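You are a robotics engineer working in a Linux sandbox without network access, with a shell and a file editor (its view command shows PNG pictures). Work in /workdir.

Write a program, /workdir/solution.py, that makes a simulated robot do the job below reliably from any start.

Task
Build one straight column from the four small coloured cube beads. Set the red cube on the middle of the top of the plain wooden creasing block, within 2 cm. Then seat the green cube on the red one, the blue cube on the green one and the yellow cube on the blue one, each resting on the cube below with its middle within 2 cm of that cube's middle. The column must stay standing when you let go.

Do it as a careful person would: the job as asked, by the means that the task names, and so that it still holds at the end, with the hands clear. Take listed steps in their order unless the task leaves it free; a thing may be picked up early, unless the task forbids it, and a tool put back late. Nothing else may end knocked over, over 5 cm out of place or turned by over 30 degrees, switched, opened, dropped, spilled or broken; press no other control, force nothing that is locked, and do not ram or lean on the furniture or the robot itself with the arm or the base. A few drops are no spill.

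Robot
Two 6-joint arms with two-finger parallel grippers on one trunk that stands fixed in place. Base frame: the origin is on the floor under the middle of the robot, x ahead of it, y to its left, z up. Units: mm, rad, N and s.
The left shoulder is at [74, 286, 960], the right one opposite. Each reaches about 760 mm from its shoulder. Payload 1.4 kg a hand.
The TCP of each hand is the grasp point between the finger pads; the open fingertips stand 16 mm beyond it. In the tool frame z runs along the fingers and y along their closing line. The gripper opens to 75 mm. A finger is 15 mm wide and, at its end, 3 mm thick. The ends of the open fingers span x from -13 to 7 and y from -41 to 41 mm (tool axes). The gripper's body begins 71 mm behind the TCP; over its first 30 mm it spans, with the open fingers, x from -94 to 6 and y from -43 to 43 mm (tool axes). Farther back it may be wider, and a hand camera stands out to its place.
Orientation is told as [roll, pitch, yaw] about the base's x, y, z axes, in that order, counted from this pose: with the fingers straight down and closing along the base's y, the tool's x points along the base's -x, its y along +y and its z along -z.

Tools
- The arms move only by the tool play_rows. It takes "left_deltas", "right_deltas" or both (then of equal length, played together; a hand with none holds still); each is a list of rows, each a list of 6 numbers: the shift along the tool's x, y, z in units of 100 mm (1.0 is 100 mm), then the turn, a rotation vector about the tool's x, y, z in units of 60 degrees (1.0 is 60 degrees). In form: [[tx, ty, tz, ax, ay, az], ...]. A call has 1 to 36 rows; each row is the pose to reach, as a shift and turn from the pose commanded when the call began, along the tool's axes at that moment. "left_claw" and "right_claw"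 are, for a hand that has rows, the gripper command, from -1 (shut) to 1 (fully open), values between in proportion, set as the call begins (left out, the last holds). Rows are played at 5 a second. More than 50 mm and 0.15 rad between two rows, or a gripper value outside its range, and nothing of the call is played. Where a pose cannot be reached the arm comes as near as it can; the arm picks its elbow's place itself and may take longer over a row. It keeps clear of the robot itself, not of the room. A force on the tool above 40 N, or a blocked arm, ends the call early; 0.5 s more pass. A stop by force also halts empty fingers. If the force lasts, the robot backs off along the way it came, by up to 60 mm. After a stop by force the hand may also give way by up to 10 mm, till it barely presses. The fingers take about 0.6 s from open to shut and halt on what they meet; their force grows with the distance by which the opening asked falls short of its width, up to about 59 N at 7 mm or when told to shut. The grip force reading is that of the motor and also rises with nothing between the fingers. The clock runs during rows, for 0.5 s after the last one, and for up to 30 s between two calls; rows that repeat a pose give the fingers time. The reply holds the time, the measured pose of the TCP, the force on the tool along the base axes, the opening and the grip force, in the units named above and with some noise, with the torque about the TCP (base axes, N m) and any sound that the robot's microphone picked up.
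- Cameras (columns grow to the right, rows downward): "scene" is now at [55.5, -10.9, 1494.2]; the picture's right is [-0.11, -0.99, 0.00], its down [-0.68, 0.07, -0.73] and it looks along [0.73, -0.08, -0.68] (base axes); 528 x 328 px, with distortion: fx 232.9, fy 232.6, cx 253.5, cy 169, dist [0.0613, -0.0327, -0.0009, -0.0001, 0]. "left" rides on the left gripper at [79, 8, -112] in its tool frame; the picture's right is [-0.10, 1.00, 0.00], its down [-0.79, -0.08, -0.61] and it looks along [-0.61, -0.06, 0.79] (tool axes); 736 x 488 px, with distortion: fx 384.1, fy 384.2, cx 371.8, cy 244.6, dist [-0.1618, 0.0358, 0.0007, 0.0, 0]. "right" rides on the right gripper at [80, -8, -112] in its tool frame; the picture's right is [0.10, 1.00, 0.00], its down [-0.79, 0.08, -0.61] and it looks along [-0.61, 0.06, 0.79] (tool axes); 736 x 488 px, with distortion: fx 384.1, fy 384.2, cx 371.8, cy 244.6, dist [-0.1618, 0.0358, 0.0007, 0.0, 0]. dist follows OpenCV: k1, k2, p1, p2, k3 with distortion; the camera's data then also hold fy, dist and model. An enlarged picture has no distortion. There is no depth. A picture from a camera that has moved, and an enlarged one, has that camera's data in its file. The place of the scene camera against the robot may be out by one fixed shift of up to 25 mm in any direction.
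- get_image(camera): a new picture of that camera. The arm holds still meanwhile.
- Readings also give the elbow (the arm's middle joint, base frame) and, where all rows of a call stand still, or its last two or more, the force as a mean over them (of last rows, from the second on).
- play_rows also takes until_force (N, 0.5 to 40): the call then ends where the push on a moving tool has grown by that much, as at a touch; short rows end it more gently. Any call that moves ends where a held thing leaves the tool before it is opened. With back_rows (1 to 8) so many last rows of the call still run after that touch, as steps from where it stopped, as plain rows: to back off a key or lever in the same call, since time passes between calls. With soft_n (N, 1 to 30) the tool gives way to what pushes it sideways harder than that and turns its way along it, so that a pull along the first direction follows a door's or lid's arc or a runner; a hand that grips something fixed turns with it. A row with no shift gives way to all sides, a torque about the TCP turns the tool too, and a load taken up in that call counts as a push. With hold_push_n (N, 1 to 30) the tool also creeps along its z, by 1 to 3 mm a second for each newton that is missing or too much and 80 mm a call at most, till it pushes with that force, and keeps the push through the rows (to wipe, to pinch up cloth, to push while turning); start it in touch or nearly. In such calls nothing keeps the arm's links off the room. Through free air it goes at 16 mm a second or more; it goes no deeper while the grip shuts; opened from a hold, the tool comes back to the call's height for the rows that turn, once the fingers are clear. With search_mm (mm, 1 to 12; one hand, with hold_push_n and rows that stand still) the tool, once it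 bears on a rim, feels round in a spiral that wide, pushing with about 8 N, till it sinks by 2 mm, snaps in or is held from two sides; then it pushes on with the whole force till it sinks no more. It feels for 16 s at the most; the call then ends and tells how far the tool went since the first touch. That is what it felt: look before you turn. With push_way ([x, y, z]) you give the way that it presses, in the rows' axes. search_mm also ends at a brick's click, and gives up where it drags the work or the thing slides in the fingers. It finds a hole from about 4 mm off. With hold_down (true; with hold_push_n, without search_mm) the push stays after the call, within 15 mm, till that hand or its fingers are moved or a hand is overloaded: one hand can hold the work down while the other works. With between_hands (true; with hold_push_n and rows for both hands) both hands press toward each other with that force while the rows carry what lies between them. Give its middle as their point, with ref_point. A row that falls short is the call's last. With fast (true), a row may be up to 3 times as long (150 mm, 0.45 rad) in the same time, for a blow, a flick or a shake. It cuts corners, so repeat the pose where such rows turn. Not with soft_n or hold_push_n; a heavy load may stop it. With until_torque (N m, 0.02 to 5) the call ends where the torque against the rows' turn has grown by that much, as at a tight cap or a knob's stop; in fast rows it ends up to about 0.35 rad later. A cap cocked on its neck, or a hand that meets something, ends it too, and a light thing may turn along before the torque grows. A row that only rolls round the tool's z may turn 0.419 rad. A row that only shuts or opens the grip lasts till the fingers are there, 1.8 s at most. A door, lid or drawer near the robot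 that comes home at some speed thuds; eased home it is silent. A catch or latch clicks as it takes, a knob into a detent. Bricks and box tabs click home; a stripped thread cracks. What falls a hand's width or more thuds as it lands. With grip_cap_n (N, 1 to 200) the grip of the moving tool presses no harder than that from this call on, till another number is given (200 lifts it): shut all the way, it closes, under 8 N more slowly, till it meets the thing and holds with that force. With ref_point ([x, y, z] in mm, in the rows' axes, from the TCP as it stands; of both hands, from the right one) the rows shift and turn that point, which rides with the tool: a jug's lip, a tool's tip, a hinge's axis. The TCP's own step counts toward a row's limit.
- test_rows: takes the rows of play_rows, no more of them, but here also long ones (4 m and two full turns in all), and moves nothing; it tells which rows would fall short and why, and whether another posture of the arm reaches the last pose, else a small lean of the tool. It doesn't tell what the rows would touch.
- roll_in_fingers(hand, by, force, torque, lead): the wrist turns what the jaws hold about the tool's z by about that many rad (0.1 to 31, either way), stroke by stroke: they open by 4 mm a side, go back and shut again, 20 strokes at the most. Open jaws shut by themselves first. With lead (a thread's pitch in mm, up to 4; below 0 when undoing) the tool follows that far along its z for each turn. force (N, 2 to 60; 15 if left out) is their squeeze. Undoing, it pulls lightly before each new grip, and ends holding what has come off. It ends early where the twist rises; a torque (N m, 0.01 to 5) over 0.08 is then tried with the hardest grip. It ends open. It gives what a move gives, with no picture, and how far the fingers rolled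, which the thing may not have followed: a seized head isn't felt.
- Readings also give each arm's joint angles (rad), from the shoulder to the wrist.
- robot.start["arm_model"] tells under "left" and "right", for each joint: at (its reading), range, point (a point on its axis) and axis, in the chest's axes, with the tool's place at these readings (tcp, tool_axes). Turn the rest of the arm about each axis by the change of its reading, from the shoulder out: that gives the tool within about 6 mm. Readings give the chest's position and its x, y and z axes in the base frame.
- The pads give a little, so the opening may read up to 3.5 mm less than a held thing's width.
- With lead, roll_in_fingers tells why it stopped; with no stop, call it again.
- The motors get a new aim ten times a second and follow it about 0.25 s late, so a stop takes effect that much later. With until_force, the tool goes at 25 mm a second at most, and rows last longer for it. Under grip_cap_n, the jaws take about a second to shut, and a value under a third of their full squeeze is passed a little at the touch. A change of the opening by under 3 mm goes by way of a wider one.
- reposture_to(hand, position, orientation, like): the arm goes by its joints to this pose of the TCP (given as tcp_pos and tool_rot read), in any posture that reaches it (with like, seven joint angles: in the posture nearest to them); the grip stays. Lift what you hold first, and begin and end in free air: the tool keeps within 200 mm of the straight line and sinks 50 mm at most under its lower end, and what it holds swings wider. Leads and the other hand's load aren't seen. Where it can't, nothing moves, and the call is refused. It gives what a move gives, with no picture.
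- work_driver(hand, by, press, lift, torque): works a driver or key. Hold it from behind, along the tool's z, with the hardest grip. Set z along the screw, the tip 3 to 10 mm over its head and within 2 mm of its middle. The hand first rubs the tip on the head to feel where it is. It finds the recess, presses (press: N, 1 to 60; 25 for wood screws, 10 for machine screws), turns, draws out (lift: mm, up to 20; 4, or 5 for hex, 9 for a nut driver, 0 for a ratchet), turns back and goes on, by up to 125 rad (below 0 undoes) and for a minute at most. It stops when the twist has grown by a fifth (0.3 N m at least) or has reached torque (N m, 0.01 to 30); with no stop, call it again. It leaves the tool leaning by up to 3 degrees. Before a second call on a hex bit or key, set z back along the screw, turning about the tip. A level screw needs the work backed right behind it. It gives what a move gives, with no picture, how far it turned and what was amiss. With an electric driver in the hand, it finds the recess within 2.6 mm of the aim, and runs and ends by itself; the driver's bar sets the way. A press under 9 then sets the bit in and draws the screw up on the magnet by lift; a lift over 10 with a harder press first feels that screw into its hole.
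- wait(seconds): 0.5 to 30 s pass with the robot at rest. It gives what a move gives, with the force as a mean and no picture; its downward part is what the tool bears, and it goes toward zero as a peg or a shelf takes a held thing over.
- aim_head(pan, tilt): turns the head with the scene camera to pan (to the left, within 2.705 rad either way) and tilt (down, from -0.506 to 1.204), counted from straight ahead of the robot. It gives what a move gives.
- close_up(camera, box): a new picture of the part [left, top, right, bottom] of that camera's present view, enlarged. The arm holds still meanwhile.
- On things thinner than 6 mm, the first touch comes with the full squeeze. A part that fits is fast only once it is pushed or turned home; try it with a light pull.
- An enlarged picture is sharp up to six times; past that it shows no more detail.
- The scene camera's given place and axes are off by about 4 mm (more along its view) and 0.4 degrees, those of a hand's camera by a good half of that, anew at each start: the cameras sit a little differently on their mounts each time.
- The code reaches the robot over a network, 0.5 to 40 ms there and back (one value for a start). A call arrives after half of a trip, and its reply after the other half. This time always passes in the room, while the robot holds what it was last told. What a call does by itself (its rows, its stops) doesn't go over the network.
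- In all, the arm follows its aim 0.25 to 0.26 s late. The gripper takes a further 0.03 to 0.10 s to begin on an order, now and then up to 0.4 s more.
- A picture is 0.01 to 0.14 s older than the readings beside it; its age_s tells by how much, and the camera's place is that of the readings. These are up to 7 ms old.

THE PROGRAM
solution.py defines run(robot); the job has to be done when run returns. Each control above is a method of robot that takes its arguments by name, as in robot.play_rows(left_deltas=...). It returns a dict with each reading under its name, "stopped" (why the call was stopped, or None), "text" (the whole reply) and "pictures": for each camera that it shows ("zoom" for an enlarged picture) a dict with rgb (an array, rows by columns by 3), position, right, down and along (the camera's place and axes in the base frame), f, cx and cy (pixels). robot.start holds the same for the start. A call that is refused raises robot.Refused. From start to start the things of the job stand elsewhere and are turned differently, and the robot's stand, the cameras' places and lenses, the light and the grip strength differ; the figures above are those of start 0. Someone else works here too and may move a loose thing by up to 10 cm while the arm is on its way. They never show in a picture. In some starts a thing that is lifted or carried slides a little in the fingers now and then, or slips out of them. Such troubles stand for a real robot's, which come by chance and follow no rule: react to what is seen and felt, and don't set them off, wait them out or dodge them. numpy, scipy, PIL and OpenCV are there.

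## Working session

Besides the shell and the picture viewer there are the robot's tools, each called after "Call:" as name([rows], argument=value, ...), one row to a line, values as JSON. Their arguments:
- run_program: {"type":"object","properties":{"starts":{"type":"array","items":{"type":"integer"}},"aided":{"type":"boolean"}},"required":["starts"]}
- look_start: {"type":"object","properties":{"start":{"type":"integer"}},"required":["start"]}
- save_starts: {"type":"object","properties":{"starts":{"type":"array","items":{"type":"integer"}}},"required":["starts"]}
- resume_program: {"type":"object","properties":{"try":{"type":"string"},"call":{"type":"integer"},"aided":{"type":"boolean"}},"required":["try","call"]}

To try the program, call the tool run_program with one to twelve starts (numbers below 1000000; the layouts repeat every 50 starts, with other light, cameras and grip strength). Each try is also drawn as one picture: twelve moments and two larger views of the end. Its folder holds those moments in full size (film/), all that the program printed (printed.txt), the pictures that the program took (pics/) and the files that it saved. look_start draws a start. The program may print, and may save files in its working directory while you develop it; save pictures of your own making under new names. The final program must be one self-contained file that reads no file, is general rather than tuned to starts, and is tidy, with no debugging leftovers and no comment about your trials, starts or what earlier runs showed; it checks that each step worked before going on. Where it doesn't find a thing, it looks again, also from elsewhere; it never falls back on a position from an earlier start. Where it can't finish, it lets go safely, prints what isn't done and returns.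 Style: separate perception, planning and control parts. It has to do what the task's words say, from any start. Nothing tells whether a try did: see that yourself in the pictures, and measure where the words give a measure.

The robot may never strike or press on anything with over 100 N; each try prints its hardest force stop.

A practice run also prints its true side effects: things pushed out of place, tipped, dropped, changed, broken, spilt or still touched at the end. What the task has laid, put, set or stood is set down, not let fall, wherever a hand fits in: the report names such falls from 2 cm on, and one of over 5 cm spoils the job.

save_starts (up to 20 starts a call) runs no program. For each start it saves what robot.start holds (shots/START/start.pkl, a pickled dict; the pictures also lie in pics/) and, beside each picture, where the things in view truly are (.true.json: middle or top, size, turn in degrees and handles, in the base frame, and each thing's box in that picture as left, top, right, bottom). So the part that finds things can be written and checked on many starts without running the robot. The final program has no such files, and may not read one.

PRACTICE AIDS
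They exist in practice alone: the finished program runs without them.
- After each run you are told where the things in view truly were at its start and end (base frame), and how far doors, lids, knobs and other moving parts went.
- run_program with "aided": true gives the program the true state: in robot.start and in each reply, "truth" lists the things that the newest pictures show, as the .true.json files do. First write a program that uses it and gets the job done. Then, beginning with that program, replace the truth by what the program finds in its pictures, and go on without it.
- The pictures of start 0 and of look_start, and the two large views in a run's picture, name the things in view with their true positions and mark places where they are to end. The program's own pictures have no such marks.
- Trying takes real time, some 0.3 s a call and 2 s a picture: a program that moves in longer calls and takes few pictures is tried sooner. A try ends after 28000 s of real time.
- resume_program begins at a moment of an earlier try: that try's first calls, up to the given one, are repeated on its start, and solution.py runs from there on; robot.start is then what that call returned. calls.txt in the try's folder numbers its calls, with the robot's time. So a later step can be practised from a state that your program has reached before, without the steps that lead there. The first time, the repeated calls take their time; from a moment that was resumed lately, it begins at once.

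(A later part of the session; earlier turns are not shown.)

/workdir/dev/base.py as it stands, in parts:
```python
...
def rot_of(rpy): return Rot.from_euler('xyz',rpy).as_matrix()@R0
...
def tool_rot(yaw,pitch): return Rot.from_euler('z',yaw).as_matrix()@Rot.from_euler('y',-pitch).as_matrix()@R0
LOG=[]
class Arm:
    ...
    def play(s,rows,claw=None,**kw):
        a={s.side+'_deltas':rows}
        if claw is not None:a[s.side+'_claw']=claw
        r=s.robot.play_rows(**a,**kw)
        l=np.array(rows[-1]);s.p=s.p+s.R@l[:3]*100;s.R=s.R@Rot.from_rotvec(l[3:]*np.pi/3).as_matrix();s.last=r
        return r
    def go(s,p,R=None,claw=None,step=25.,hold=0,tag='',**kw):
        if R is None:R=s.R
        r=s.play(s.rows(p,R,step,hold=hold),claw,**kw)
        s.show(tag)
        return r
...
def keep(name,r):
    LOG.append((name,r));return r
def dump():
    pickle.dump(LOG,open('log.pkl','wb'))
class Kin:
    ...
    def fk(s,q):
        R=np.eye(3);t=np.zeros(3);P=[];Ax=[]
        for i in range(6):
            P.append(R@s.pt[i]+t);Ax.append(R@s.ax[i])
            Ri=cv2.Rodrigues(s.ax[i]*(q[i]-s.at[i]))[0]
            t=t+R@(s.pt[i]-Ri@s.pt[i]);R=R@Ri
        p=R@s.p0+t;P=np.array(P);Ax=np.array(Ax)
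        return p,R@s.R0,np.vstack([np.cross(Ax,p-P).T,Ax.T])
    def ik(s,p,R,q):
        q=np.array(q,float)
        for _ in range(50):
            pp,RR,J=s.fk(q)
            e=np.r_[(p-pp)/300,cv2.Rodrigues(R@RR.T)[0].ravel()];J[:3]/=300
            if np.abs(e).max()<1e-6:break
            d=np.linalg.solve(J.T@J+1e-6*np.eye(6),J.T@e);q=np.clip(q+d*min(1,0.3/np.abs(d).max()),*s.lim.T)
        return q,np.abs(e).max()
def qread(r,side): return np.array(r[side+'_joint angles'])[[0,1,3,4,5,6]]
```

View /workdir/dev/v.png

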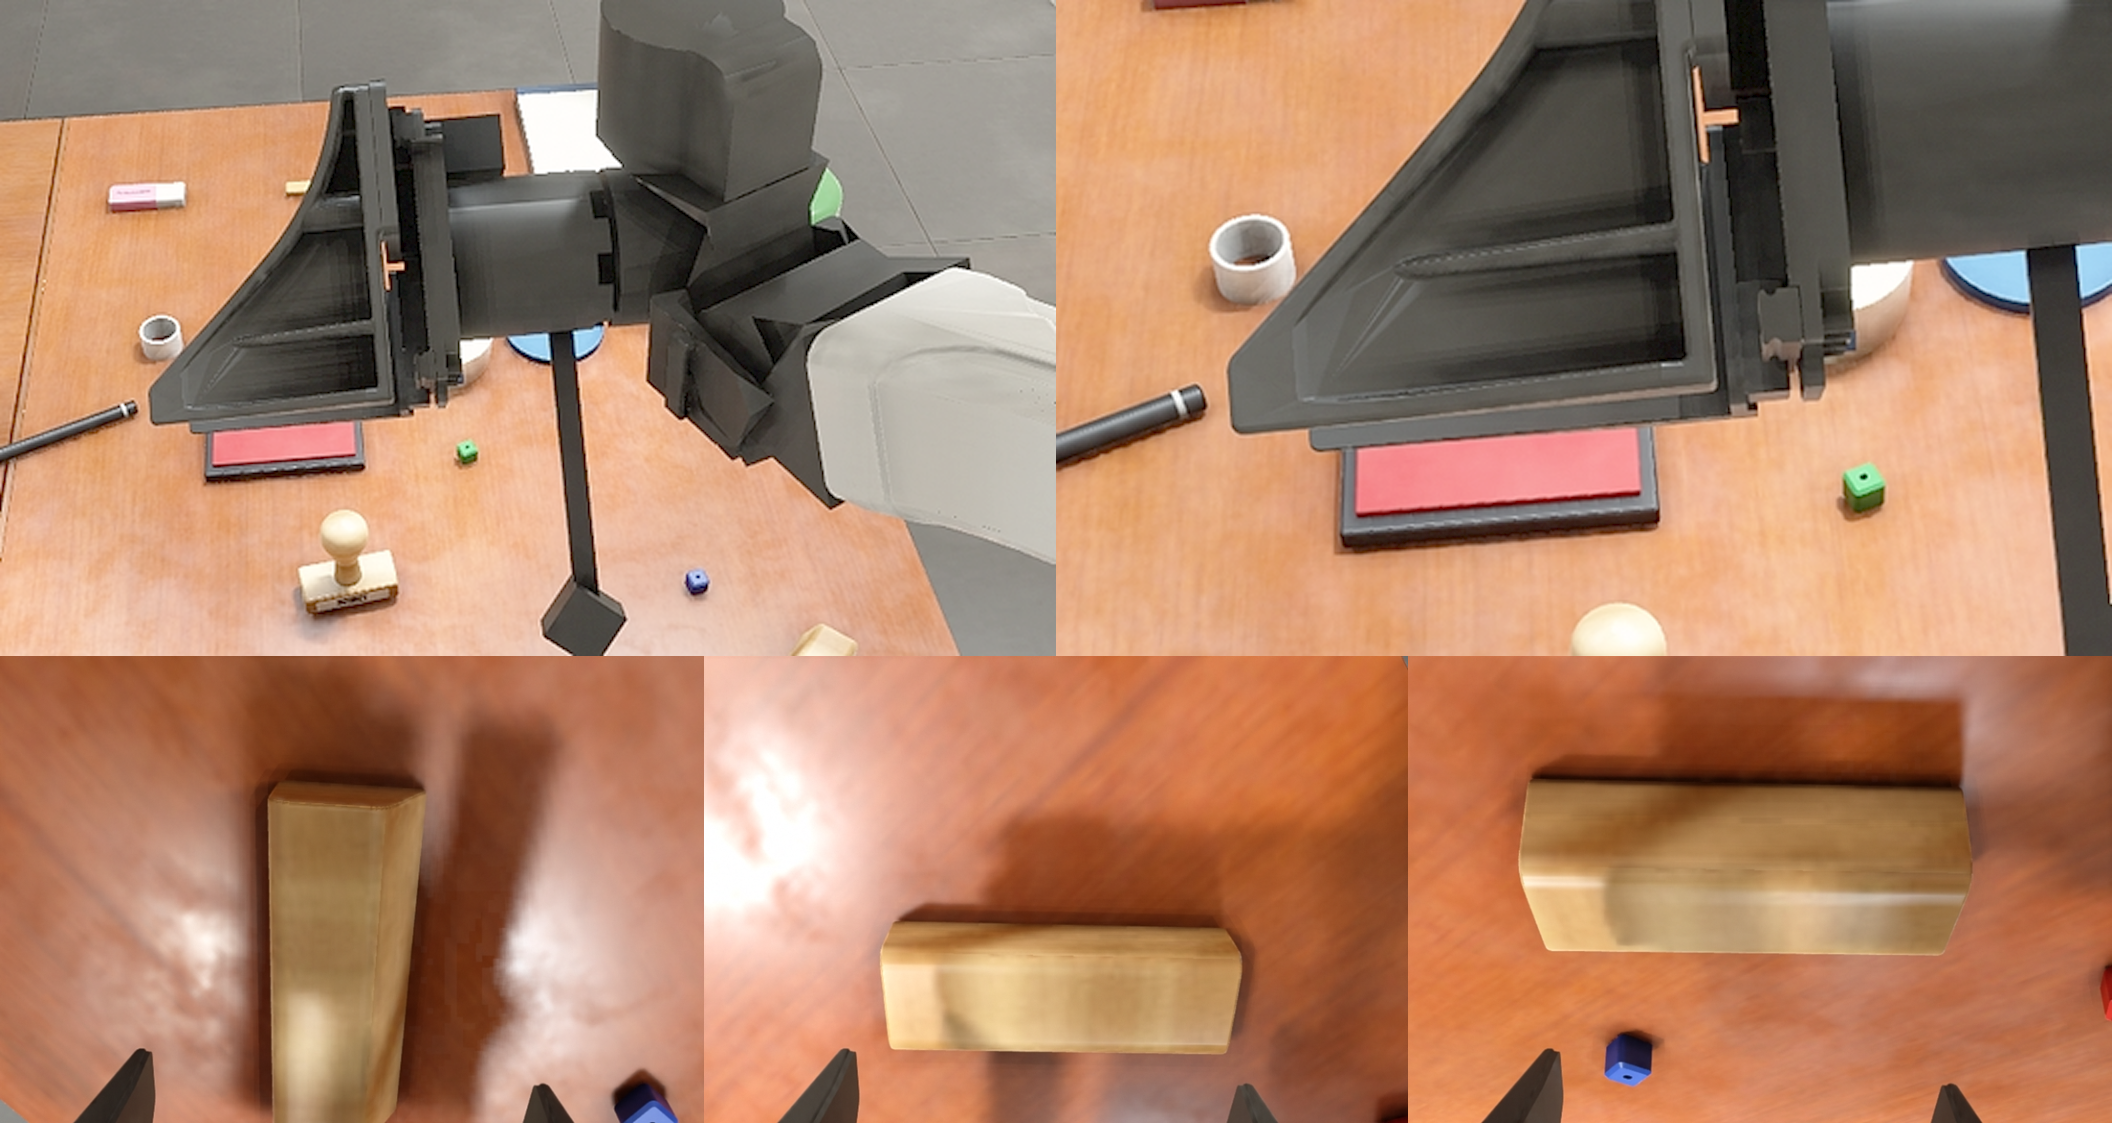

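```bash
cd /workdir; cat > dev/an2b.py <<'EOF'
import sys;sys.path.insert(0,'dev')
from base import *
log=pickle.load(open('runs/004_start0/log.pkl','rb'))
K=Kin(log[0][1],'right')
np.set_printoptions(linewidth=200,suppress=True,precision=1)
for j in [0,3]:
    print('joint',j)
    rows=[d for n,d in log if n=='id' and d['j']==j]
    for d in rows:
        r=d['r'];q,_=K.ik(np.array(r['right_tcp_pos']),rot_of(r['right_tool_rot']),d['q'])
        p=K.fk(d['q'])[0]
        print(r['time_s'],round((d['q']-rows[-1]['q'])[j]*1000),(q-rows[-1]['q'])*1000,(qread(r,'right')-rows[-1]['q'])*1000,np.array(r['right_tcp_pos'])-p)
EOF
python3 dev/an2b.py
```

```text
joint 0
23.2 4 [ 1.  -5.8 -6.8  3.6 -1.   0.7] [ 1.  -4.7 -7.4  4.4 -1.3 -0.2] [3.  0.2 3.6]
23.9 8 [ 2.4 -4.4 -8.1  5.2 -2.2 -2.6] [ 3.  -4.7 -7.4  4.4 -1.3 -3.2] [ 3.2 -0.7  3.3]
24.6 12 [ 7.2 -3.6 -8.8  5.3 -1.  -1.9] [ 7.  -4.7 -7.4  4.4 -1.3 -2.2] [ 3.3 -0.6  3.2]
25.4 16 [11.6 -4.2 -8.4  5.4 -1.8 -1.5] [12.  -4.7 -7.4  5.4 -1.3 -0.2] [ 3.  -0.3  3.3]
26.1 20 [14.1 -3.1 -9.7  5.6 -2.6 -3.9] [15.  -4.7 -7.4  5.4 -3.3 -3.2] [ 3.6 -0.7  3.2]
26.9 24 [18.4 -3.5 -7.5  3.8 -2.2 -2.6] [19.  -2.7 -7.4  5.4 -1.3 -2.2] [ 3.2 -0.7  2.9]
27.6 20 [17.2 -2.8 -7.4  4.  -2.6 -3.8] [17.  -2.7 -7.4  4.4 -3.3 -3.2] [2.6 0.2 2.6]
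28.4 16 [16.  -2.9 -7.7  4.4 -2.4 -3. ] [15.  -2.7 -7.4  4.4 -3.3 -3.2] [2.1 1.2 2.7]
29.1 12 [11.9 -2.6 -8.3  5.5 -4.2 -2.1] [12.  -2.7 -7.4  4.4 -4.3 -2.2] [2.  1.4 2.7]
29.9 8 [10.5 -2.2 -9.1  6.  -3.  -1.6] [10.  -2.7 -7.4  4.4 -4.3 -3.2] [1.8 2.3 2.7]
30.6 4 [ 7.2 -3.2 -8.1  7.  -2.2 -1.8] [ 8.  -2.7 -7.4  5.4 -1.3 -2.2] [1.3 2.2 2.8]
31.4 0 [ 2.4 -2.4 -1.  -5.7 -2.  -2.7] [ 3.  -2.7 -0.4 -4.6 -1.3 -2.2] [1.6 1.9 1.3]
32.2 -4 [ 2.  -1.8 -1.1  0.9 -0.4 -2. ] [ 1.  -2.7 -0.4  0.4 -1.3 -2.2] [-0.4  2.3  0.9]
32.9 -8 [-6.6 -3.7  0.7 -4.3 -2.5 -3.6] [-6.  -4.7  0.6 -4.6 -1.3 -2.2] [1.  1.3 1.3]
33.6 -12 [-10.6  -2.9   1.2  -3.4  -2.   -1.6] [-11.   -2.7   0.6  -2.6  -3.3  -2.2] [0.5 1.1 0.9]
34.4 -16 [-14.7  -4.5   2.4  -3.   -2.4  -2.7] [-14.   -4.7   0.6  -2.6  -3.3  -3.2] [0.2 0.9 1.2]
35.2 -20 [-16.4  -3.1   2.5  -4.3   0.3  -0.5] [-18.   -4.7   4.6  -6.6  -1.3  -2.2] [0.1 1.4 0.7]
35.9 -24 [-19.6  -3.8   4.7  -7.   -0.3  -2.6] [-19.   -4.7   4.6  -6.6  -1.3  -2.2] [-0.2  1.7  0.5]
36.7 -20 [-18.7  -3.7   4.6  -6.9  -0.   -1.8] [-19.   -4.7   4.6  -6.6  -1.3  -2.2] [0.3 0.5 0.5]
37.4 -16 [-15.9  -4.1   4.2  -6.2  -0.8  -1. ] [-16.   -4.7   4.6  -6.6  -1.3  -0.2] [0.4 0.3 0.7]
38.2 -12 [-14.7  -4.1   4.7   0.4  -0.3  -0.7] [-14.   -4.7   4.6   2.4  -1.3  -2.2] [-0.8 -1.4  0.4]
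38.9 -8 [-13.8  -3.7   4.1   0.4  -2.6  -1.7] [-12.   -2.7   2.6   2.4  -1.3  -0.2] [-0.3 -2.1  0.4]
39.7 -4 [-8.9 -3.4  3.4  2.  -0.7 -1.8] [-9.  -2.7  2.6  2.4 -1.3 -2.2] [-0.5 -2.2  0.4]
40.4 0 [-5.9 -3.2  2.6  2.6 -0.4 -0.9] [-6.  -2.7  2.6  2.4 -1.3 -2.2] [-0.2 -2.5  0.5]
joint 3
77.5 4 [-2.  -2.7 -1.7 -0.5  0.4 -0.1] [-2.  -2.7 -2.4  0.4 -1.3 -2.2] [2.4 0.1 1.5]
78.2 8 [-0.3 -2.5 -0.2  3.   1.9 -0.3] [ 0.  -2.7 -0.4  4.4  2.7 -2.2] [1.8 0.2 1.1]
79.0 12 [ 0.7 -2.8 -0.8  3.8  2.2  0.7] [ 0.  -2.7 -0.4  4.4  0.7 -0.2] [2.6 1.  1.4]
79.8 16 [-1.  -1.5 -1.3 16.9  0.  -2.5] [ 0.  -0.7 -0.4 16.4  0.7 -2.2] [ 0.7 -0.2  0.8]
80.5 20 [-2.4 -1.8 -1.4 17.3  0.2 -1.9] [-2.  -2.7 -0.4 18.4  0.7 -2.2] [ 1.8 -0.4  1. ]
81.2 24 [-0.5 -1.8 -0.  16.9  0.1 -2. ] [ 0.  -2.7  0.6 16.4  0.7 -0.2] [2.  0.5 0.8]
82.0 20 [-1.3 -1.2 -0.6 17.9  0.3 -0.8] [ 0.  -0.7  0.6 16.4  0.7 -2.2] [ 1.1 -0.2  0.6]
82.7 16 [-1.2 -2.2  1.1 13.2  0.7 -0.9] [ 0.  -2.7  0.6 14.4  0.7 -2.2] [ 0.8 -0.3  0.6]
83.5 12 [-1.4 -2.4  1.9 12.6  0.6 -1. ] [ 0.  -2.7  0.6 14.4  0.7 -2.2] [-0.2 -0.8  0.4]
84.3 8 [-0.9 -1.9  1.6 12.5  0.8 -0.5] [ 0.  -0.7  0.6 12.4  0.7 -0.2] [-1.1 -1.   0.2]
85.0 4 [-0.9 -2.5  1.5 -1.  -0.1 -0.9] [ 0.  -2.7  0.6 -0.6  0.7 -0.2] [1.1 0.1 0.7]
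85.7 0 [-2.2 -2.3  2.2 -1.9 -0.2 -1.2] [-2.  -0.7  0.6  0.4  0.7 -2.2] [ 0.3 -0.8  0.4]
86.5 -4 [-0.4 -1.4  0.3  1.2  1.9 -0.3] [ 0.  -0.7  0.6  0.4  0.7 -2.2] [-0.9 -0.9  0.3]
87.2 -8 [-0.5 -1.3 -0.3  1.8  1.9 -0.4] [ 0.  -0.7  0.6  0.4  0.7 -2.2] [-1.7 -1.2  0.3]
88.0 -12 [ -1.6  -0.6  -1.4 -12.    0.7  -1.9] [ -2.   -0.7   0.6 -13.6   0.7  -2.2] [ 0.9 -0.5  0.5]
88.8 -16 [  0.8  -3.    2.4 -15.4   1.6   0.4] [  0.   -0.7   0.6 -13.6   0.7  -0.2] [-0.6 -0.2  0.5]
89.5 -20 [  0.5  -1.6   0.2 -12.6   1.3   0.1] [  0.   -0.7   0.6 -13.6   0.7  -0.2] [-1.5 -0.6  0.3]
90.2 -24 [ -0.5  -1.7   0.3 -28.6   0.3  -1.3] [  0.   -0.7   0.6 -28.6   0.7  -2.2] [1.3 0.2 0.7]
91.0 -20 [ -1.2  -0.8  -1.1 -26.2   0.2  -0.9] [ -2.   -0.7   0.6 -27.6   0.7  -2.2] [2.1 0.3 0.8]
91.9 -16 [ -1.7  -2.7   1.6 -21.9   2.   -0.3] [ -2.   -0.7   0.6 -21.6   2.7  -2.2] [ 1.5 -0.5  0.8]
92.6 -12 [  0.1  -2.9   2.4 -21.4   1.8  -0.5] [  0.   -2.7   0.6 -20.6   0.7  -0.2] [1.8 0.4 0.8]
93.5 -8 [ -4.1  -1.1   2.8 -17.9  -1.   -1.5] [ -4.   -0.7   2.6 -18.6   0.7  -0.2] [ 1.9 -0.8  0.1]
94.2 -4 [ -1.8  -1.5   2.7 -12.1   1.   -0.1] [ -2.   -2.7   4.6 -13.6   0.7  -2.2] [ 1.4 -0.4  0.2]
95.0 0 [-1.3 -2.   3.9 -8.9  0.5 -0.5] [-2.  -2.7  4.6 -7.6  0.7 -2.2] [ 1.1 -0.2  0.1]
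```

```bash
cd /workdir; cat > dev/an2c.py <<'EOF'
import sys;sys.path.insert(0,'dev')
from base import *
log=pickle.load(open('runs/004_start0/log.pkl','rb'))
np.set_printoptions(linewidth=200,suppress=True,precision=2)
pics=[r for n,r in log if n=='idpic']
print(pics[0].keys(), pics[0]['text'][:300])
def proj(p,X):
    R=np.array([p['right'],p['down'],p['along']]);Km=np.array([[p['f'],0,p['cx']],[0,p.get('fy',p['f']),p['cy']],[0,0,1]])
    return cv2.projectPoints(((X-p['position'])@R.T).reshape(-1,3),np.zeros(3),np.zeros(3),Km,np.array(p.get('dist',np.zeros(5))))[0].reshape(-1,2)
p0=pics[0]['pictures']['right']
cv2.imwrite('dev/v.png',p0['rgb'][:,:,::-1])
pts=np.array([[416,-156,746.],[550,-220,746.],[464,-261,760.]])
u0=proj(p0,pts);print(u0)
g0=p0['rgb'].astype(np.float32)
im=p0['rgb'].astype(float)
m=((im[...,0]>2.2*im[...,1])&(im[...,2]>0.85*im[...,1])&(im[...,0]>60)).astype(np.uint8)
n,l,st,c=cv2.connectedComponentsWithStats(m);k=1+st[1:,4].argmax();c0=c[k];print(c0)
T=cv2.getRectSubPix(p0['rgb'],(41,41),tuple(c0))
for i,r in enumerate(pics):
    p=r['pictures']['right']
    res=cv2.matchTemplate(p['rgb'],T,cv2.TM_CCOEFF_NORMED);y,x=np.unravel_index(res.argmax(),res.shape)
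    dx=(res[y,x-1]-res[y,x+1])/(2*(res[y,x-1]-2*res[y,x]+res[y,x+1]));dy=(res[y-1,x]-res[y+1,x])/(2*(res[y-1,x]-2*res[y,x]+res[y+1,x]))
    o=np.array([x+dx+20,y+dy+20])-c0;pr=proj(p,pts)[0]-u0[0]
    print(i//8,[12,24,12,0,-12,-24,-12,0][i%8],'obs',o/2.2,'pred',pr/2.2,'diff mm',(o-pr)/2.2)
EOF
python3 dev/an2c.py
```

```text
dict_keys(['stopped', 'text', 'taken', 'truth', 'pictures']) taken
[[369.39 137.48]
 [200.85 255.85]
 [111.8  166.17]]
[380.71 162.98]
0 12 obs [ 0.01 -0.  ] pred [0. 0.] diff mm [ 0.01 -0.  ]
0 24 obs [-4.05  0.69] pred [-5.24  0.36] diff mm [1.2  0.33]
0 12 obs [-4.21  1.03] pred [-2.82  0.93] diff mm [-1.39  0.1 ]
0 0 obs [-0.83  1.91] pred [1.   2.03] diff mm [-1.83 -0.13]
0 -12 obs [4.55 3.03] pred [6.8  3.84] diff mm [-2.25 -0.82]
0 -24 obs [8.04 3.46] pred [10.62  4.26] diff mm [-2.59 -0.8 ]
0 -12 obs [7.85 5.44] pred [8.73 6.06] diff mm [-0.89 -0.62]
0 0 obs [5.17 5.38] pred [5.   5.74] diff mm [ 0.16 -0.36]
1 12 obs [4.02 6.28] pred [3.79 6.94] diff mm [ 0.23 -0.67]
1 24 obs [ 3.84 13.42] pred [ 4.04 14.45] diff mm [-0.21 -1.03]
1 12 obs [ 3.78 12.79] pred [ 3.39 13.54] diff mm [ 0.39 -0.76]
1 0 obs [ 3.56 10.86] pred [ 3.44 10.83] diff mm [0.12 0.03]
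1 -12 obs [3.47 4.13] pred [4.74 3.86] diff mm [-1.27  0.28]
1 -24 obs [3.44 0.15] pred [ 3.75 -0.65] diff mm [-0.32  0.8 ]
1 -12 obs [3.3  1.74] pred [3.49 1.73] diff mm [-0.18  0.01]
1 0 obs [3.17 1.79] pred [3.64 2.02] diff mm [-0.46 -0.23]
2 12 obs [3.17 6.48] pred [3.56 6.82] diff mm [-0.39 -0.34]
2 24 obs [ 3.08 10.26] pred [ 3.51 10.89] diff mm [-0.43 -0.63]
2 12 obs [3.12 9.42] pred [ 3.42 10.23] diff mm [-0.3  -0.81]
2 0 obs [3.12 5.17] pred [3.78 5.95] diff mm [-0.66 -0.78]
2 -12 obs [3.3  0.29] pred [3.53 0.42] diff mm [-0.23 -0.13]
2 -24 obs [ 3.3  -7.31] pred [ 4.36 -7.17] diff mm [-1.06 -0.14]
2 -12 obs [ 3.15 -3.32] pred [ 3.65 -3.48] diff mm [-0.5   0.16]
2 0 obs [3.24 2.46] pred [3.13 2.71] diff mm [ 0.12 -0.24]
3 12 obs [3.03 4.3 ] pred [2.93 4.37] diff mm [ 0.11 -0.07]
3 24 obs [2.91 8.13] pred [3.17 8.44] diff mm [-0.25 -0.32]
3 12 obs [2.97 7.74] pred [3.25 8.04] diff mm [-0.29 -0.3 ]
3 0 obs [2.87 4.46] pred [3.64 4.77] diff mm [-0.77 -0.31]
3 -12 obs [2.89 1.11] pred [3.51 1.36] diff mm [-0.61 -0.24]
3 -24 obs [ 2.9 -2.5] pred [ 3.28 -2.84] diff mm [-0.38  0.34]
3 -12 obs [ 2.97 -0.36] pred [ 3.24 -0.35] diff mm [-0.27 -0.01]
3 0 obs [2.84 3.93] pred [3.67 4.33] diff mm [-0.83 -0.41]
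4 12 obs [3.58 3.75] pred [4.59 4.03] diff mm [-1.01 -0.28]
4 24 obs [6.78 4.01] pred [7.55 4.04] diff mm [-0.77 -0.02]
4 12 obs [5.23 4.3 ] pred [5.82 5.11] diff mm [-0.59 -0.81]
4 0 obs [4.05 3.39] pred [5.08 3.8 ] diff mm [-1.02 -0.4 ]
4 -12 obs [1.12 3.58] pred [1.68 3.67] diff mm [-0.56 -0.1 ]
4 -24 obs [-1.4   3.45] pred [-0.95  3.45] diff mm [-0.44  0.  ]
4 -12 obs [-0.34  2.84] pred [0.43 3.18] diff mm [-0.77 -0.35]
4 0 obs [0.85 2.85] pred [2.01 3.01] diff mm [-1.15 -0.16]
5 12 obs [1.46 3.18] pred [2.96 3.6 ] diff mm [-1.49 -0.42]
5 24 obs [0.92 2.93] pred [0.88 3.28] diff mm [ 0.05 -0.35]
5 12 obs [1.33 3.79] pred [1.75 4.  ] diff mm [-0.42 -0.2 ]
5 0 obs [1.66 3.83] pred [2.69 3.9 ] diff mm [-1.03 -0.07]
5 -12 obs [2.23 3.99] pred [3.62 4.2 ] diff mm [-1.39 -0.21]
5 -24 obs [2.65 4.33] pred [3.16 4.54] diff mm [-0.51 -0.2 ]
5 -12 obs [2.65 4.34] pred [3.31 4.45] diff mm [-0.65 -0.12]
5 0 obs [2.38 4.25] pred [3.38 4.52] diff mm [-1.   -0.27]
```

```bash
cd /workdir; cat > dev/e3.py <<'EOF'
def run(robot):
    L=Arm(robot,'left');R=Arm(robot,'right');K=Kin(robot.start,'right')
    keep('start',robot.start)
    r=L.go([330,330,980],tool_rot(0,0))
    R.go([416,-156,860],tool_rot(0.3,0.3),claw=-0.2)
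    R.go([416,-156,800])
    def rec(tag,r):
        LOG.append((tag,dict(p=R.p.copy(),R=R.R.copy(),r=r)))
    for k in range(10): rec('same1',R.play([[0.]*6]))
    for k in range(5): rec('same10',R.play([[0.]*6]*10))
    for k in range(8):
        R.play(R.rows([416,-156,815],R.R));rec('updown',R.play(R.rows([416,-156,800],R.R,step=5)))
    for k in range(8):
        R.play(R.rows([416,-156,815],R.R));rec('updown_slow',R.play(R.rows([416,-156,800],R.R,step=1)))
    for k in range(8):
        R.play(R.rows([416,-156,815],R.R));rec('updown_fast',R.play(R.rows([416,-156,800],R.R,step=25)))
    R.play(R.rows([416,-156,835],R.R));R.play(R.rows([416,-156,815],R.R))
    for k in range(25):
        rec('creep',R.play(R.rows(R.p-[0,0,1],R.R)))
    R.play(R.rows([416,-156,835],R.R));R.play(R.rows([416,-156,815],R.R))
    for k in range(25):
        rec('creep_until',R.play(R.rows(R.p-[0,0,1],R.R),until_force=20))
    # decaying shake in joint space
    R.play(R.rows([416,-156,815],R.R))
    for k in range(8):
        R.play(R.rows(np.array([416,-156,815])+np.random.RandomState(k).uniform(-10,10,3),R.R))
        q0,_=K.ik(np.array([416,-156,810.]),R.R,qread(R.last,'right'));rows=[]
        for a in [1,-0.85,0.7,-0.55,0.4,-0.3,0.2,0,0]:
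            p,RR,_=K.fk(q0+a*np.array([.015,.025,.02,-.015,.015,.015]))
            rows.append([float(x) for x in np.r_[R.R.T@(p-R.p)/100,Rot.from_matrix(R.R.T@RR).as_rotvec()/(np.pi/3)]])
        rec('shake',R.play(rows))
    dump()
EOF
cat dev/base.py dev/e3.py > solution.py
cat > dev/an3.py <<'EOF'
import sys,glob;sys.path.insert(0,'dev')
from base import *
log=pickle.load(open(sorted(glob.glob('runs/*/log.pkl'))[-1],'rb'))
K=Kin(log[0][1],'right')
np.set_printoptions(linewidth=200,suppress=True,precision=1)
for n,d in log[1:]:
    r=d['r'];qc,_=K.ik(d['p'],d['R'],qread(r,'right'))
    print(n,r['time_s'],np.round((qread(r,'right')-qc)*1000).astype(int),np.array(r['right_tcp_pos'])-d['p'])
EOF
```

```text
(no output)
```

Call:
run_program(starts=[0])

```text
start 0: the program ran to its end; ended at 153 s after 137 calls; force stops 0; side effects: none; picture: runs/005_start0/film.png
truly, at the start (base frame, mm): bead middle [416.0, -156.0, 746.0], turned -24.0 degrees; creasing block middle [464.0, -261.0, 752.0], turned 138.0 degrees; bead middle [673.0, -86.0, 746.0], turned -69.0 degrees; bead middle [550.0, -220.0, 746.0], turned 102.0 degrees; bead middle [715.0, -163.0, 746.0], turned -126.0 degrees; rubber stamp middle [570.0, 1.0, 777.0], turned -82.0 degrees
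truly, at the end (base frame, mm): bead middle [416.0, -156.0, 746.0], turned -24.0 degrees; creasing block middle [464.0, -261.0, 752.0], turned 138.0 degrees; bead middle [673.0, -86.0, 746.0], turned -69.0 degrees; bead middle [550.0, -220.0, 746.0], turned 102.0 degrees; rubber stamp middle [570.0, 1.0, 777.0], turned -82.0 degrees; top desk pedestal drawer middle [528.0, -50.0, 522.0], slid to 0.0 (shut 0.0, open 325.0); folded note middle [471.0, 530.0, 744.0]; ink pad middle [704.0, 40.0, 746.0], turned -90.0 degrees; paste tub middle [770.0, -80.0, 755.0], turned -90.0 degrees; paste tub lid middle [792.0, -165.0, 743.0], turned -90.0 degrees; glue stick cap middle [815.0, -240.0, 822.0], turned -80.0 degrees; glue stick middle [815.0, -240.0, 785.0], turned -80.0 degrees; sticker tin middle [795.0, -322.0, 800.0], turned -80.0 degrees; sticker tin lid middle [795.0, -322.0, 868.0], turned -80.0 degrees; ink pad lid middle [779.0, 40.0, 743.0], turned to 178.0 degrees (shut 0.0, open 178.0); colored pencil middle [729.0, 373.0, 827.0], turned -91.0 degrees
truly, parts that move: top desk pedestal drawer slides from 0 (shut) to 325 (open) mm: 0 at the start, 0 to 0 on the way, 0 at the end; ink pad lid turns from 0 (shut) to 178 (open) degrees: 178 at the start, 178 to 178 on the way, 178 at the end
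 t=3.2 left cmd [330. 330. 980.] err [-2.2  0.   0.9] rot [ 0.1 -0.1 -0.1] F [-4.2, -1.9, -2.4] gap 75.0 q [-0.094, 0.154, 0.0, 1.655, 1.332, 1.573, -0.096] stop None pics []
 t=5.1 right cmd [ 416. -156.  860.] err [-2.2 -2.5  1.3] rot [ 0.1  0.3 -0.2] F [-2.3, -1.7, 0.9] gap 30.8 q [0.38, 0.396, 0.0, 1.822, 0.63, 1.593, 0.082] stop None pics []
 t=6.3 right cmd [ 416. -156.  800.] err [4.4 1.2 5.1] rot [ 0.4 -0.5 -0.1] F [0.1, 0.5, 2.3] gap 30.8 q [0.384, 0.511, 0.0, 1.902, 0.417, 1.593, 0.084] stop None pics []
```

```bash
cd /workdir; python3 dev/an3.py
```

```text
same1 7.0 [ -2  -5 -16  10  -3   2] [4.3 1.3 5.1]
same1 7.7 [ -2  -5 -16   8  -3   2] [4.3 1.3 5. ]
same1 8.5 [ -2  -5 -16   8  -3   2] [4.2 1.3 5. ]
same1 9.2 [ -2  -5 -16   8  -3   2] [4.2 1.3 4.9]
same1 9.9 [ -2  -5 -16   8  -3   2] [4.1 1.3 4.9]
same1 10.7 [ -2  -5 -16   8  -3   2] [4.1 1.3 4.9]
same1 11.4 [ -2  -5 -16   8  -3   2] [4.  1.3 4.8]
same1 12.2 [ -2  -5 -16   8  -3   2] [4.  1.3 4.8]
same1 12.9 [ -2  -5 -14   8  -3   2] [4.  1.3 4.7]
same1 13.6 [ -2  -5 -14   8  -3   2] [3.9 1.3 4.7]
same10 16.2 [ -2  -5 -14   8  -3   2] [3.7 1.3 4.6]
same10 18.7 [ -2  -5 -14   8  -3   0] [3.5 1.3 4.4]
same10 21.2 [ -2  -5 -14   8  -3   0] [3.4 1.3 4.3]
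same10 23.8 [ -2  -5 -14   8  -3   0] [3.3 1.3 4.2]
same10 26.3 [ -2  -3 -14   8  -3   0] [3.2 1.3 4.1]
updown 28.2 [ 0 -6 -9  6 -3  2] [2.9 1.5 4.5]
updown 30.0 [ -2  -8 -10   5  -3   0] [3.8 1.  5.3]
updown 31.9 [ 0 -8 -9  3 -3  0] [3.5 1.5 4.9]
updown 33.8 [  0 -13  -9   6  -3   0] [3.2 1.3 6.3]
updown 35.6 [  0 -13  -7   6  -1   2] [2.7 1.3 6. ]
updown 37.5 [ -2 -15  -7   6  -3   0] [3.1 1.1 6.4]
updown 39.4 [ -2 -12  -9   6  -3   0] [3.7 1.3 6.3]
updown 41.3 [  0  -8 -10   5  -1   2] [3.5 1.8 5.3]
updown_slow 45.5 [ 0 -8 -9  6 -3  0] [2.9 1.1 4.9]
updown_slow 49.8 [  0 -10 -10  10  -3   0] [2.8 1.2 5.8]
updown_slow 54.1 [  0 -10  -9   8  -3   0] [3.2 1.1 5.8]
updown_slow 58.4 [  0 -10  -9   6  -1   0] [2.8 1.3 5.5]
updown_slow 62.6 [  1 -10  -7   5  -1   2] [2.5 1.6 4.9]
updown_slow 66.9 [  0 -10 -10  12  -1   0] [2.3 1.3 5.8]
updown_slow 71.2 [  0 -10  -9   6  -1   0] [2.9 1.3 5.2]
updown_slow 75.4 [  0 -10  -9   6  -1   0] [2.5 1.6 4.9]
updown_fast 76.9 [  1 -13  -9   3  -1   2] [4.2 2.9 6.9]
updown_fast 78.4 [  1 -15 -10   6  -1   2] [4.2 2.8 7.4]
updown_fast 79.9 [  1 -15  -7   5  -1   2] [3.5 2.2 7. ]
updown_fast 81.3 [  1 -15  -9   5  -1   2] [4.1 2.3 7.7]
updown_fast 82.8 [  0 -12 -10   1  -1   2] [4.8 2.2 6.5]
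updown_fast 84.3 [  1  -8 -14   5  -1   2] [4.7 3.  5.9]
updown_fast 85.8 [ -2  -8 -17   8  -1   0] [5.3 1.7 6.7]
updown_fast 87.2 [ -2 -13 -10   3  -1   0] [4.7 1.4 6.8]
creep 89.6 [  0 -11 -11   6  -1   0] [3.2 1.2 6.1]
creep 90.4 [  0 -10  -8   5  -1   0] [2.8 0.9 4.9]
creep 91.1 [  0 -12  -5   5  -1   0] [1.7 0.9 4.8]
creep 91.8 [ -2 -10  -4   5  -1   0] [2.3 0.7 5. ]
creep 92.6 [ 0 -9 -5  5 -1  0] [2.  1.3 4.4]
creep 93.3 [  1 -11  -7   9  -1   0] [2.  1.4 5.3]
creep 94.1 [ 1 -9 -8  8 -1  0] [2.3 1.3 5.2]
creep 94.8 [ 0 -9 -8  7 -1  0] [2.5 1.4 4.5]
creep 95.5 [ 0 -7 -9  6 -1  0] [2.6 1.5 4.3]
creep 96.3 [ 1 -8 -5  5 -1  2] [1.8 1.6 3.8]
creep 97.0 [  1 -10  -7   6  -1   2] [2.1 1.6 4.7]
creep 97.7 [ 1 -8 -8  7 -1  2] [2.3 1.8 4.8]
creep 98.5 [ 0 -8 -7  5 -1  0] [2.7 1.2 4.9]
creep 99.2 [ 1 -8 -8  6 -1  2] [2.6 1.6 4.4]
creep 100.0 [ 0 -8 -9  5 -1  0] [2.9 1.4 4.8]
creep 100.7 [  0  -8 -10   6  -1   2] [3.  1.4 5.2]
creep 101.4 [ 0 -9 -9  6 -1  0] [3.  1.4 5. ]
creep 102.2 [  0  -5 -10   4  -1   0] [3.2 1.3 4. ]
creep 102.9 [ 1 -7 -8  5 -1  2] [2.7 1.8 4.1]
creep 103.6 [ 1 -9 -4  2 -1  2] [2.1 1.4 4. ]
creep 104.4 [ 1 -7 -3  1 -1  2] [2.  1.9 3.6]
creep 105.1 [  0 -10  -3   1  -1   2] [2.3 1.4 4. ]
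creep 105.8 [ 0 -9 -4  3 -1  0] [2.  0.7 3.5]
creep 106.6 [ 1 -9 -5  4 -1  2] [1.6 1.5 4.1]
creep 107.3 [ 1 -7 -6  2 -1  2] [1.9 1.7 3.7]
creep_until 109.7 [ 1 -8 -4 -1 -1  0] [2.4 1.9 3.7]
creep_until 110.4 [ 1 -8 -5  2 -1  2] [2.3 2.3 4.2]
creep_until 111.2 [  1 -10  -7   3  -1   2] [2.4 2.1 4.8]
creep_until 111.9 [ 1 -9 -2  2 -1  2] [1.6 1.4 3.5]
creep_until 112.7 [ 1 -4 -3  1 -1  0] [1.4 1.1 2.3]
creep_until 113.4 [ 0 -4 -5  2 -1  0] [2.3 1.3 2.9]
creep_until 114.1 [ 1 -6 -6  3 -1  2] [2.3 1.6 3.8]
creep_until 114.9 [ 1 -5 -8  3 -1  2] [2.3 1.9 3.7]
creep_until 115.6 [ 0 -6 -6  1 -1  0] [2.6 1.4 3.5]
creep_until 116.3 [ 1 -8 -7  7 -1  0] [2.4 1.6 4.4]
creep_until 117.1 [ 1 -6 -7  3 -1  0] [2.8 1.6 3.8]
creep_until 117.8 [ 0 -5 -6  2 -1  0] [2.9 1.3 3.4]
creep_until 118.5 [ 0 -3 -7  1 -1  0] [2.9 1.7 3. ]
creep_until 119.3 [ 1 -6 -8  2 -1  0] [2.7 2.2 4. ]
creep_until 120.0 [ 1 -5 -9  3 -1  2] [3.  2.  3.4]
creep_until 120.8 [  1  -5 -10   2  -1   2] [2.8 2.1 3.7]
creep_until 121.5 [  1  -2 -11   5  -1   2] [2.8 1.9 3.1]
creep_until 122.2 [ 1 -5 -8  1 -1  2] [3.1 1.8 3.4]
creep_until 123.0 [  1  -1 -10   1  -1   2] [3.3 1.7 2.6]
creep_until 123.7 [  1  -3 -11   4  -1   2] [3.2 1.7 3.5]
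creep_until 124.4 [  1  -2 -12   5  -1   2] [3.2 2.3 3.2]
creep_until 125.2 [ 3 -5 -6  1 -1  2] [2.4 2.2 3. ]
creep_until 125.9 [ 1 -5 -7  3 -1  2] [2.4 2.1 3.1]
creep_until 126.7 [ 1 -4 -8 -1 -1  2] [3.5 2.  2.9]
creep_until 127.4 [ 1 -1 -9  2 -1  2] [2.4 1.9 2.2]
shake 131.2 [ 0 10  2 -1 -1 -2] [-1.6 -0.9 -3.8]
shake 134.4 [ 0 10  4 -6  1 -3] [-1.1 -0.5 -4. ]
shake 137.5 [ 1  7  2 -9  6  4] [ 0.7 -0.3 -2.7]
shake 140.6 [ 0  3  2 -8  1 -2] [ 0.8  0.5 -1.4]
shake 143.7 [-2  9 -3 -4 -1 -2] [ 0.8 -0.6 -2.7]
shake 146.8 [ 1  9  2 -9  1  0] [ 0.   0.7 -3.4]
shake 149.8 [ 0  5  1 -4  3  2] [ 0.1  0.1 -1.3]
shake 152.9 [ 1  7 -2 -2 -1  0] [-0.2  0.8 -1.9]
```

```bash
cd /workdir; cat >> dev/base.py <<'EOF'
def proj(p,X):
    R=np.array([p['right'],p['down'],p['along']]);Km=np.array([[p['f'],0,p['cx']],[0,p.get('fy',p['f']),p['cy']],[0,0,1]])
    return cv2.projectPoints(((np.array(X,float)-p['position'])@R.T).reshape(-1,3),np.zeros(3),np.zeros(3),Km,np.array(p.get('dist',np.zeros(5))))[0].reshape(-1,2)
EOF
cat > dev/an4.py <<'EOF'
import sys,glob,json;sys.path.insert(0,'dev')
from base import *
np.set_printoptions(linewidth=200,suppress=True,precision=1)
res={c:[] for c in ['scene','left','right']};fs={c:[] for c in res}
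for i in range(40):
    s=pickle.load(open(f'shots/{i}/start.pkl','rb'))
    for c in res:
        p=s['pictures'][c];e=[];fs[c].append(p['f'])
        for t in json.load(open(f'shots/{i}/pics/000_{c}.true.json'))['things']:
            if 'box' in t and t['name'] in('bead','creasing block','ink pad','paste tub lid') and (c=='scene' or t['name']=='bead'):
                b=t['box'];o=np.array([b[0]+b[2],b[1]+b[3]])/2;e.append((o-proj(p,t['centre'])[0])/p['f']*57.3)
        if e:res[c].append(np.median(e,0))
for c in res: print(c,len(res[c]),'deg mean',np.mean(res[c],0),'sd',np.std(res[c],0),'max',np.abs(res[c]).max(0),'f',min(fs[c]),max(fs[c]))
s=pickle.load(open(f'shots/0/start.pkl','rb'));K=Kin(s,'right')
for pit in [0,10,15,20,25,30,35,40,45,50,55]:
  line=''
  for yaw in [0,20,45]:
    ok=[]
    for r in range(150,760,5):
        R=tool_rot(np.radians(yaw),np.radians(pit));p=np.array([60+r,-300,743])-R@[6,0,16]
        q,e=K.ik(p,R,[0,0.8,1.5,0.3,1.57,0])
        if e<1e-3 and q[2]>0.5 and (q>K.lim[:,0]+.08).all() and (q<K.lim[:,1]-.08).all():ok.append(r)
    line+=f'  yaw{yaw}: {min(ok)}-{max(ok)}'
  print(pit,line)
EOF
python3 dev/an4.py
cat > dev/e4.py <<'EOF'
def run(robot):
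    L=Arm(robot,'left');R=Arm(robot,'right');K=Kin(robot.start,'right')
    keep('start',robot.start)
    r=L.go([330,330,980],tool_rot(0,0))
    robot.aim_head(pan=-0.1,tilt=1.0)
    for pit in (1.2,1.0,0.87):
        R.go([640,-130,880],tool_rot(0.285,pit),claw=-0.3)
        R.go([640,-130,830],step=10)
        for k in range(16):
            r=R.go(R.p-[0,0,6],step=3,tag='down')
            if np.array(r['right_tcp_pos'])[2]-R.p[2]>16 or r['stopped']: break
        keep('c',robot.get_image(camera='right'))
        keep('c',robot.close_up(camera='scene',box=[230,100,350,175]))
    R.go(R.p+[0,0,100])
    dump()
EOF
cat dev/base.py dev/e4.py > solution.py
```

```text
scene 40 deg mean [ 0.1 -0.3] sd [0.8 0.6] max [2.9 1.6] f 217.3 279.2
left 39 deg mean [-0.4  0. ] sd [1.8 2. ] max [4.9 5.7] f 384.1 384.1
right 40 deg mean [0.3 0.4] sd [1.5 1.5] max [3.5 4.1] f 384.1 384.1
0   yaw0: 150-480  yaw20: 150-480  yaw45: 150-490
10   yaw0: 150-525  yaw20: 150-525  yaw45: 150-525
15   yaw0: 150-545  yaw20: 150-545  yaw45: 150-540
20   yaw0: 160-570  yaw20: 155-565  yaw45: 150-555
25   yaw0: 185-590  yaw20: 180-585  yaw45: 160-570
30   yaw0: 210-615  yaw20: 200-610  yaw45: 170-585
35   yaw0: 230-635  yaw20: 220-630  yaw45: 185-600
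40   yaw0: 255-655  yaw20: 240-650  yaw45: 190-615
45   yaw0: 275-675  yaw20: 260-665  yaw45: 200-630
50   yaw0: 290-695  yaw20: 275-685  yaw45: 200-645
55   yaw0: 305-710  yaw20: 290-700  yaw45: 195-655
```

Call:
run_program(starts=[0], aided=true)

```text
start 0: the program ran to its end; ended at 55 s after 50 calls; force stops 0; side effects: none; picture: runs/006_start0/film.png
truly, at the start (base frame, mm): bead middle [416.0, -156.0, 746.0], turned -24.0 degrees; creasing block middle [464.0, -261.0, 752.0], turned 138.0 degrees; bead middle [673.0, -86.0, 746.0], turned -69.0 degrees; bead middle [550.0, -220.0, 746.0], turned 102.0 degrees; bead middle [715.0, -163.0, 746.0], turned -126.0 degrees; rubber stamp middle [570.0, 1.0, 777.0], turned -82.0 degrees
truly, at the end (base frame, mm): bead middle [416.0, -156.0, 746.0], turned -24.0 degrees; creasing block middle [464.0, -261.0, 752.0], turned 138.0 degrees; bead middle [673.0, -86.0, 746.0], turned -69.0 degrees; bead middle [550.0, -220.0, 746.0], turned 102.0 degrees; bead middle [715.0, -163.0, 746.0], turned -126.0 degrees; paste tub middle [770.0, -80.0, 755.0], turned -90.0 degrees; rubber stamp middle [570.0, 1.0, 777.0], turned -82.0 degrees; paste tub lid middle [792.0, -165.0, 743.0], turned -90.0 degrees; glue stick cap middle [815.0, -240.0, 822.0], turned -80.0 degrees; ink pad middle [704.0, 40.0, 746.0], turned -90.0 degrees; glue stick middle [815.0, -240.0, 785.0], turned -80.0 degrees; ink pad lid middle [779.0, 40.0, 743.0], turned to 178.0 degrees (shut 0.0, open 178.0); sticker tin middle [795.0, -322.0, 800.0], turned -80.0 degrees; sticker tin lid middle [795.0, -322.0, 868.0], turned -80.0 degrees; used-up tape core middle [805.0, 130.0, 749.0], turned -90.0 degrees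; top desk pedestal drawer middle [528.0, -50.0, 522.0], slid to 0.0 (shut 0.0, open 325.0)
truly, parts that move: ink pad lid turns from 0 (shut) to 178 (open) degrees: 178 at the start, 178 to 178 on the way, 178 at the end; top desk pedestal drawer slides from 0 (shut) to 325 (open) mm: 0 at the start, 0 to 0 on the way, 0 at the end
wn t=40.0 right cmd [ 640. -130.  824.] err [ 2.7 -0.2 11.1] rot [ 0.2 -0.8 -0.2] F [1.2, 0.8, 2.9] gap 26.0 q [0.284, 0.869, 0.0, 1.389, 0.0, 1.574, 0.0] stop None pics []
down t=41.1 right cmd [ 640. -130.  818.] err [ 2.8 -0.3 11.1] rot [ 0.2 -0.8 -0.2] F [-0.2, -0.9, 1.8] gap 26.0 q [0.284, 0.88, 0.0, 1.393, -0.016, 1.574, 0.0] stop None pics []
down t=42.2 right cmd [ 640. -130.  812.] err [ 2.8 -0.4  9.8] rot [ 0.1 -0.6 -0.2] F [-0.6, -0.6, 1.8] gap 26.0 q [0.284, 0.894, 0.0, 1.4, -0.031, 1.573, 0.0] stop None pics []
down t=43.4 right cmd [ 640. -130.  806.] err [ 2.8  0.2 11.2] rot [ 0.2 -0.7 -0.2] F [-0.8, -0.1, 1.1] gap 26.0 q [0.284, 0.904, 0.0, 1.401, -0.045, 1.574, 0.0] stop None pics []
down t=44.5 right cmd [ 640. -130.  800.] err [ 2.3 -0.8  8.9] rot [ 0.1 -0.5 -0.2] F [-5.7, -0.9, 3.9] gap 26.0 q [0.284, 0.92, 0.0, 1.405, -0.061, 1.574, 0.0] stop None pics []
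down t=45.7 right cmd [ 640. -130.  794.] err [2.8 0.3 9. ] rot [ 0.1 -0.5 -0.2] F [-1.5, -0.6, 1.6] gap 26.0 q [0.284, 0.934, 0.0, 1.407, -0.077, 1.574, 0.0] stop None pics []
down t=46.8 right cmd [ 640. -130.  788.] err [ 2.6  0.4 10.2] rot [ 0.1 -0.6 -0.1] F [-1.6, -0.6, 2.4] gap 26.0 q [0.286, 0.942, 0.0, 1.41, -0.093, 1.574, 0.002] stop None pics []
down t=47.9 right cmd [ 640. -130.  782.] err [2.7 0.5 8.9] rot [ 0.1 -0.6 -0.1] F [-5.1, -2.7, 3.0] gap 26.0 q [0.286, 0.958, 0.0, 1.41, -0.108, 1.574, 0.002] stop None pics []
down t=49.1 right cmd [ 640. -130.  776.] err [3.  0.4 9.2] rot [ 0.1 -0.6 -0.1] F [0.7, -0.8, 2.0] gap 26.0 q [0.286, 0.972, 0.0, 1.412, -0.122, 1.574, 0.002] stop None pics []
down t=50.2 right cmd [ 640. -130.  770.] err [ 3.5 -0.8  9.8] rot [ 0.1 -0.6 -0.2] F [2.2, 1.4, 2.6] gap 26.0 q [0.283, 0.984, 0.0, 1.412, -0.138, 1.574, 0.0] stop None pics []
down t=51.4 right cmd [ 640. -130.  764.] err [ 3.4  0.6 10. ] rot [ 0.1 -0.7 -0.1] F [0.4, 0.7, 1.8] gap 26.0 q [0.286, 0.998, 0.0, 1.414, -0.154, 1.574, 0.002] stop None pics []
down t=52.5 right cmd [ 640. -130.  758.] err [ 3.4  0.6 11.3] rot [ 0.1 -0.7 -0.2] F [-0.9, -1.0, 2.7] gap 26.0 q [0.284, 1.009, 0.0, 1.414, -0.164, 1.574, 0.002] stop None pics []
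down t=53.6 right cmd [ 640. -130.  752.] err [ 3.3  0.5 16.6] rot [ 0.1 -0.7 -0.1] F [-6.5, -2.5, 5.2] gap 26.0 q [0.284, 1.011, 0.0, 1.414, -0.166, 1.574, 0.002] stop None pics []
 t=55.0 right cmd [ 640. -130.  852.] err [-1.5 -0.6 -9.7] rot [-0.4  0.9 -0.1] F [-0.7, -0.8, -2.3] gap 26.0 q [0.286, 0.853, 0.0, 1.365, 0.07, 1.574, 0.0] stop None pics []
```

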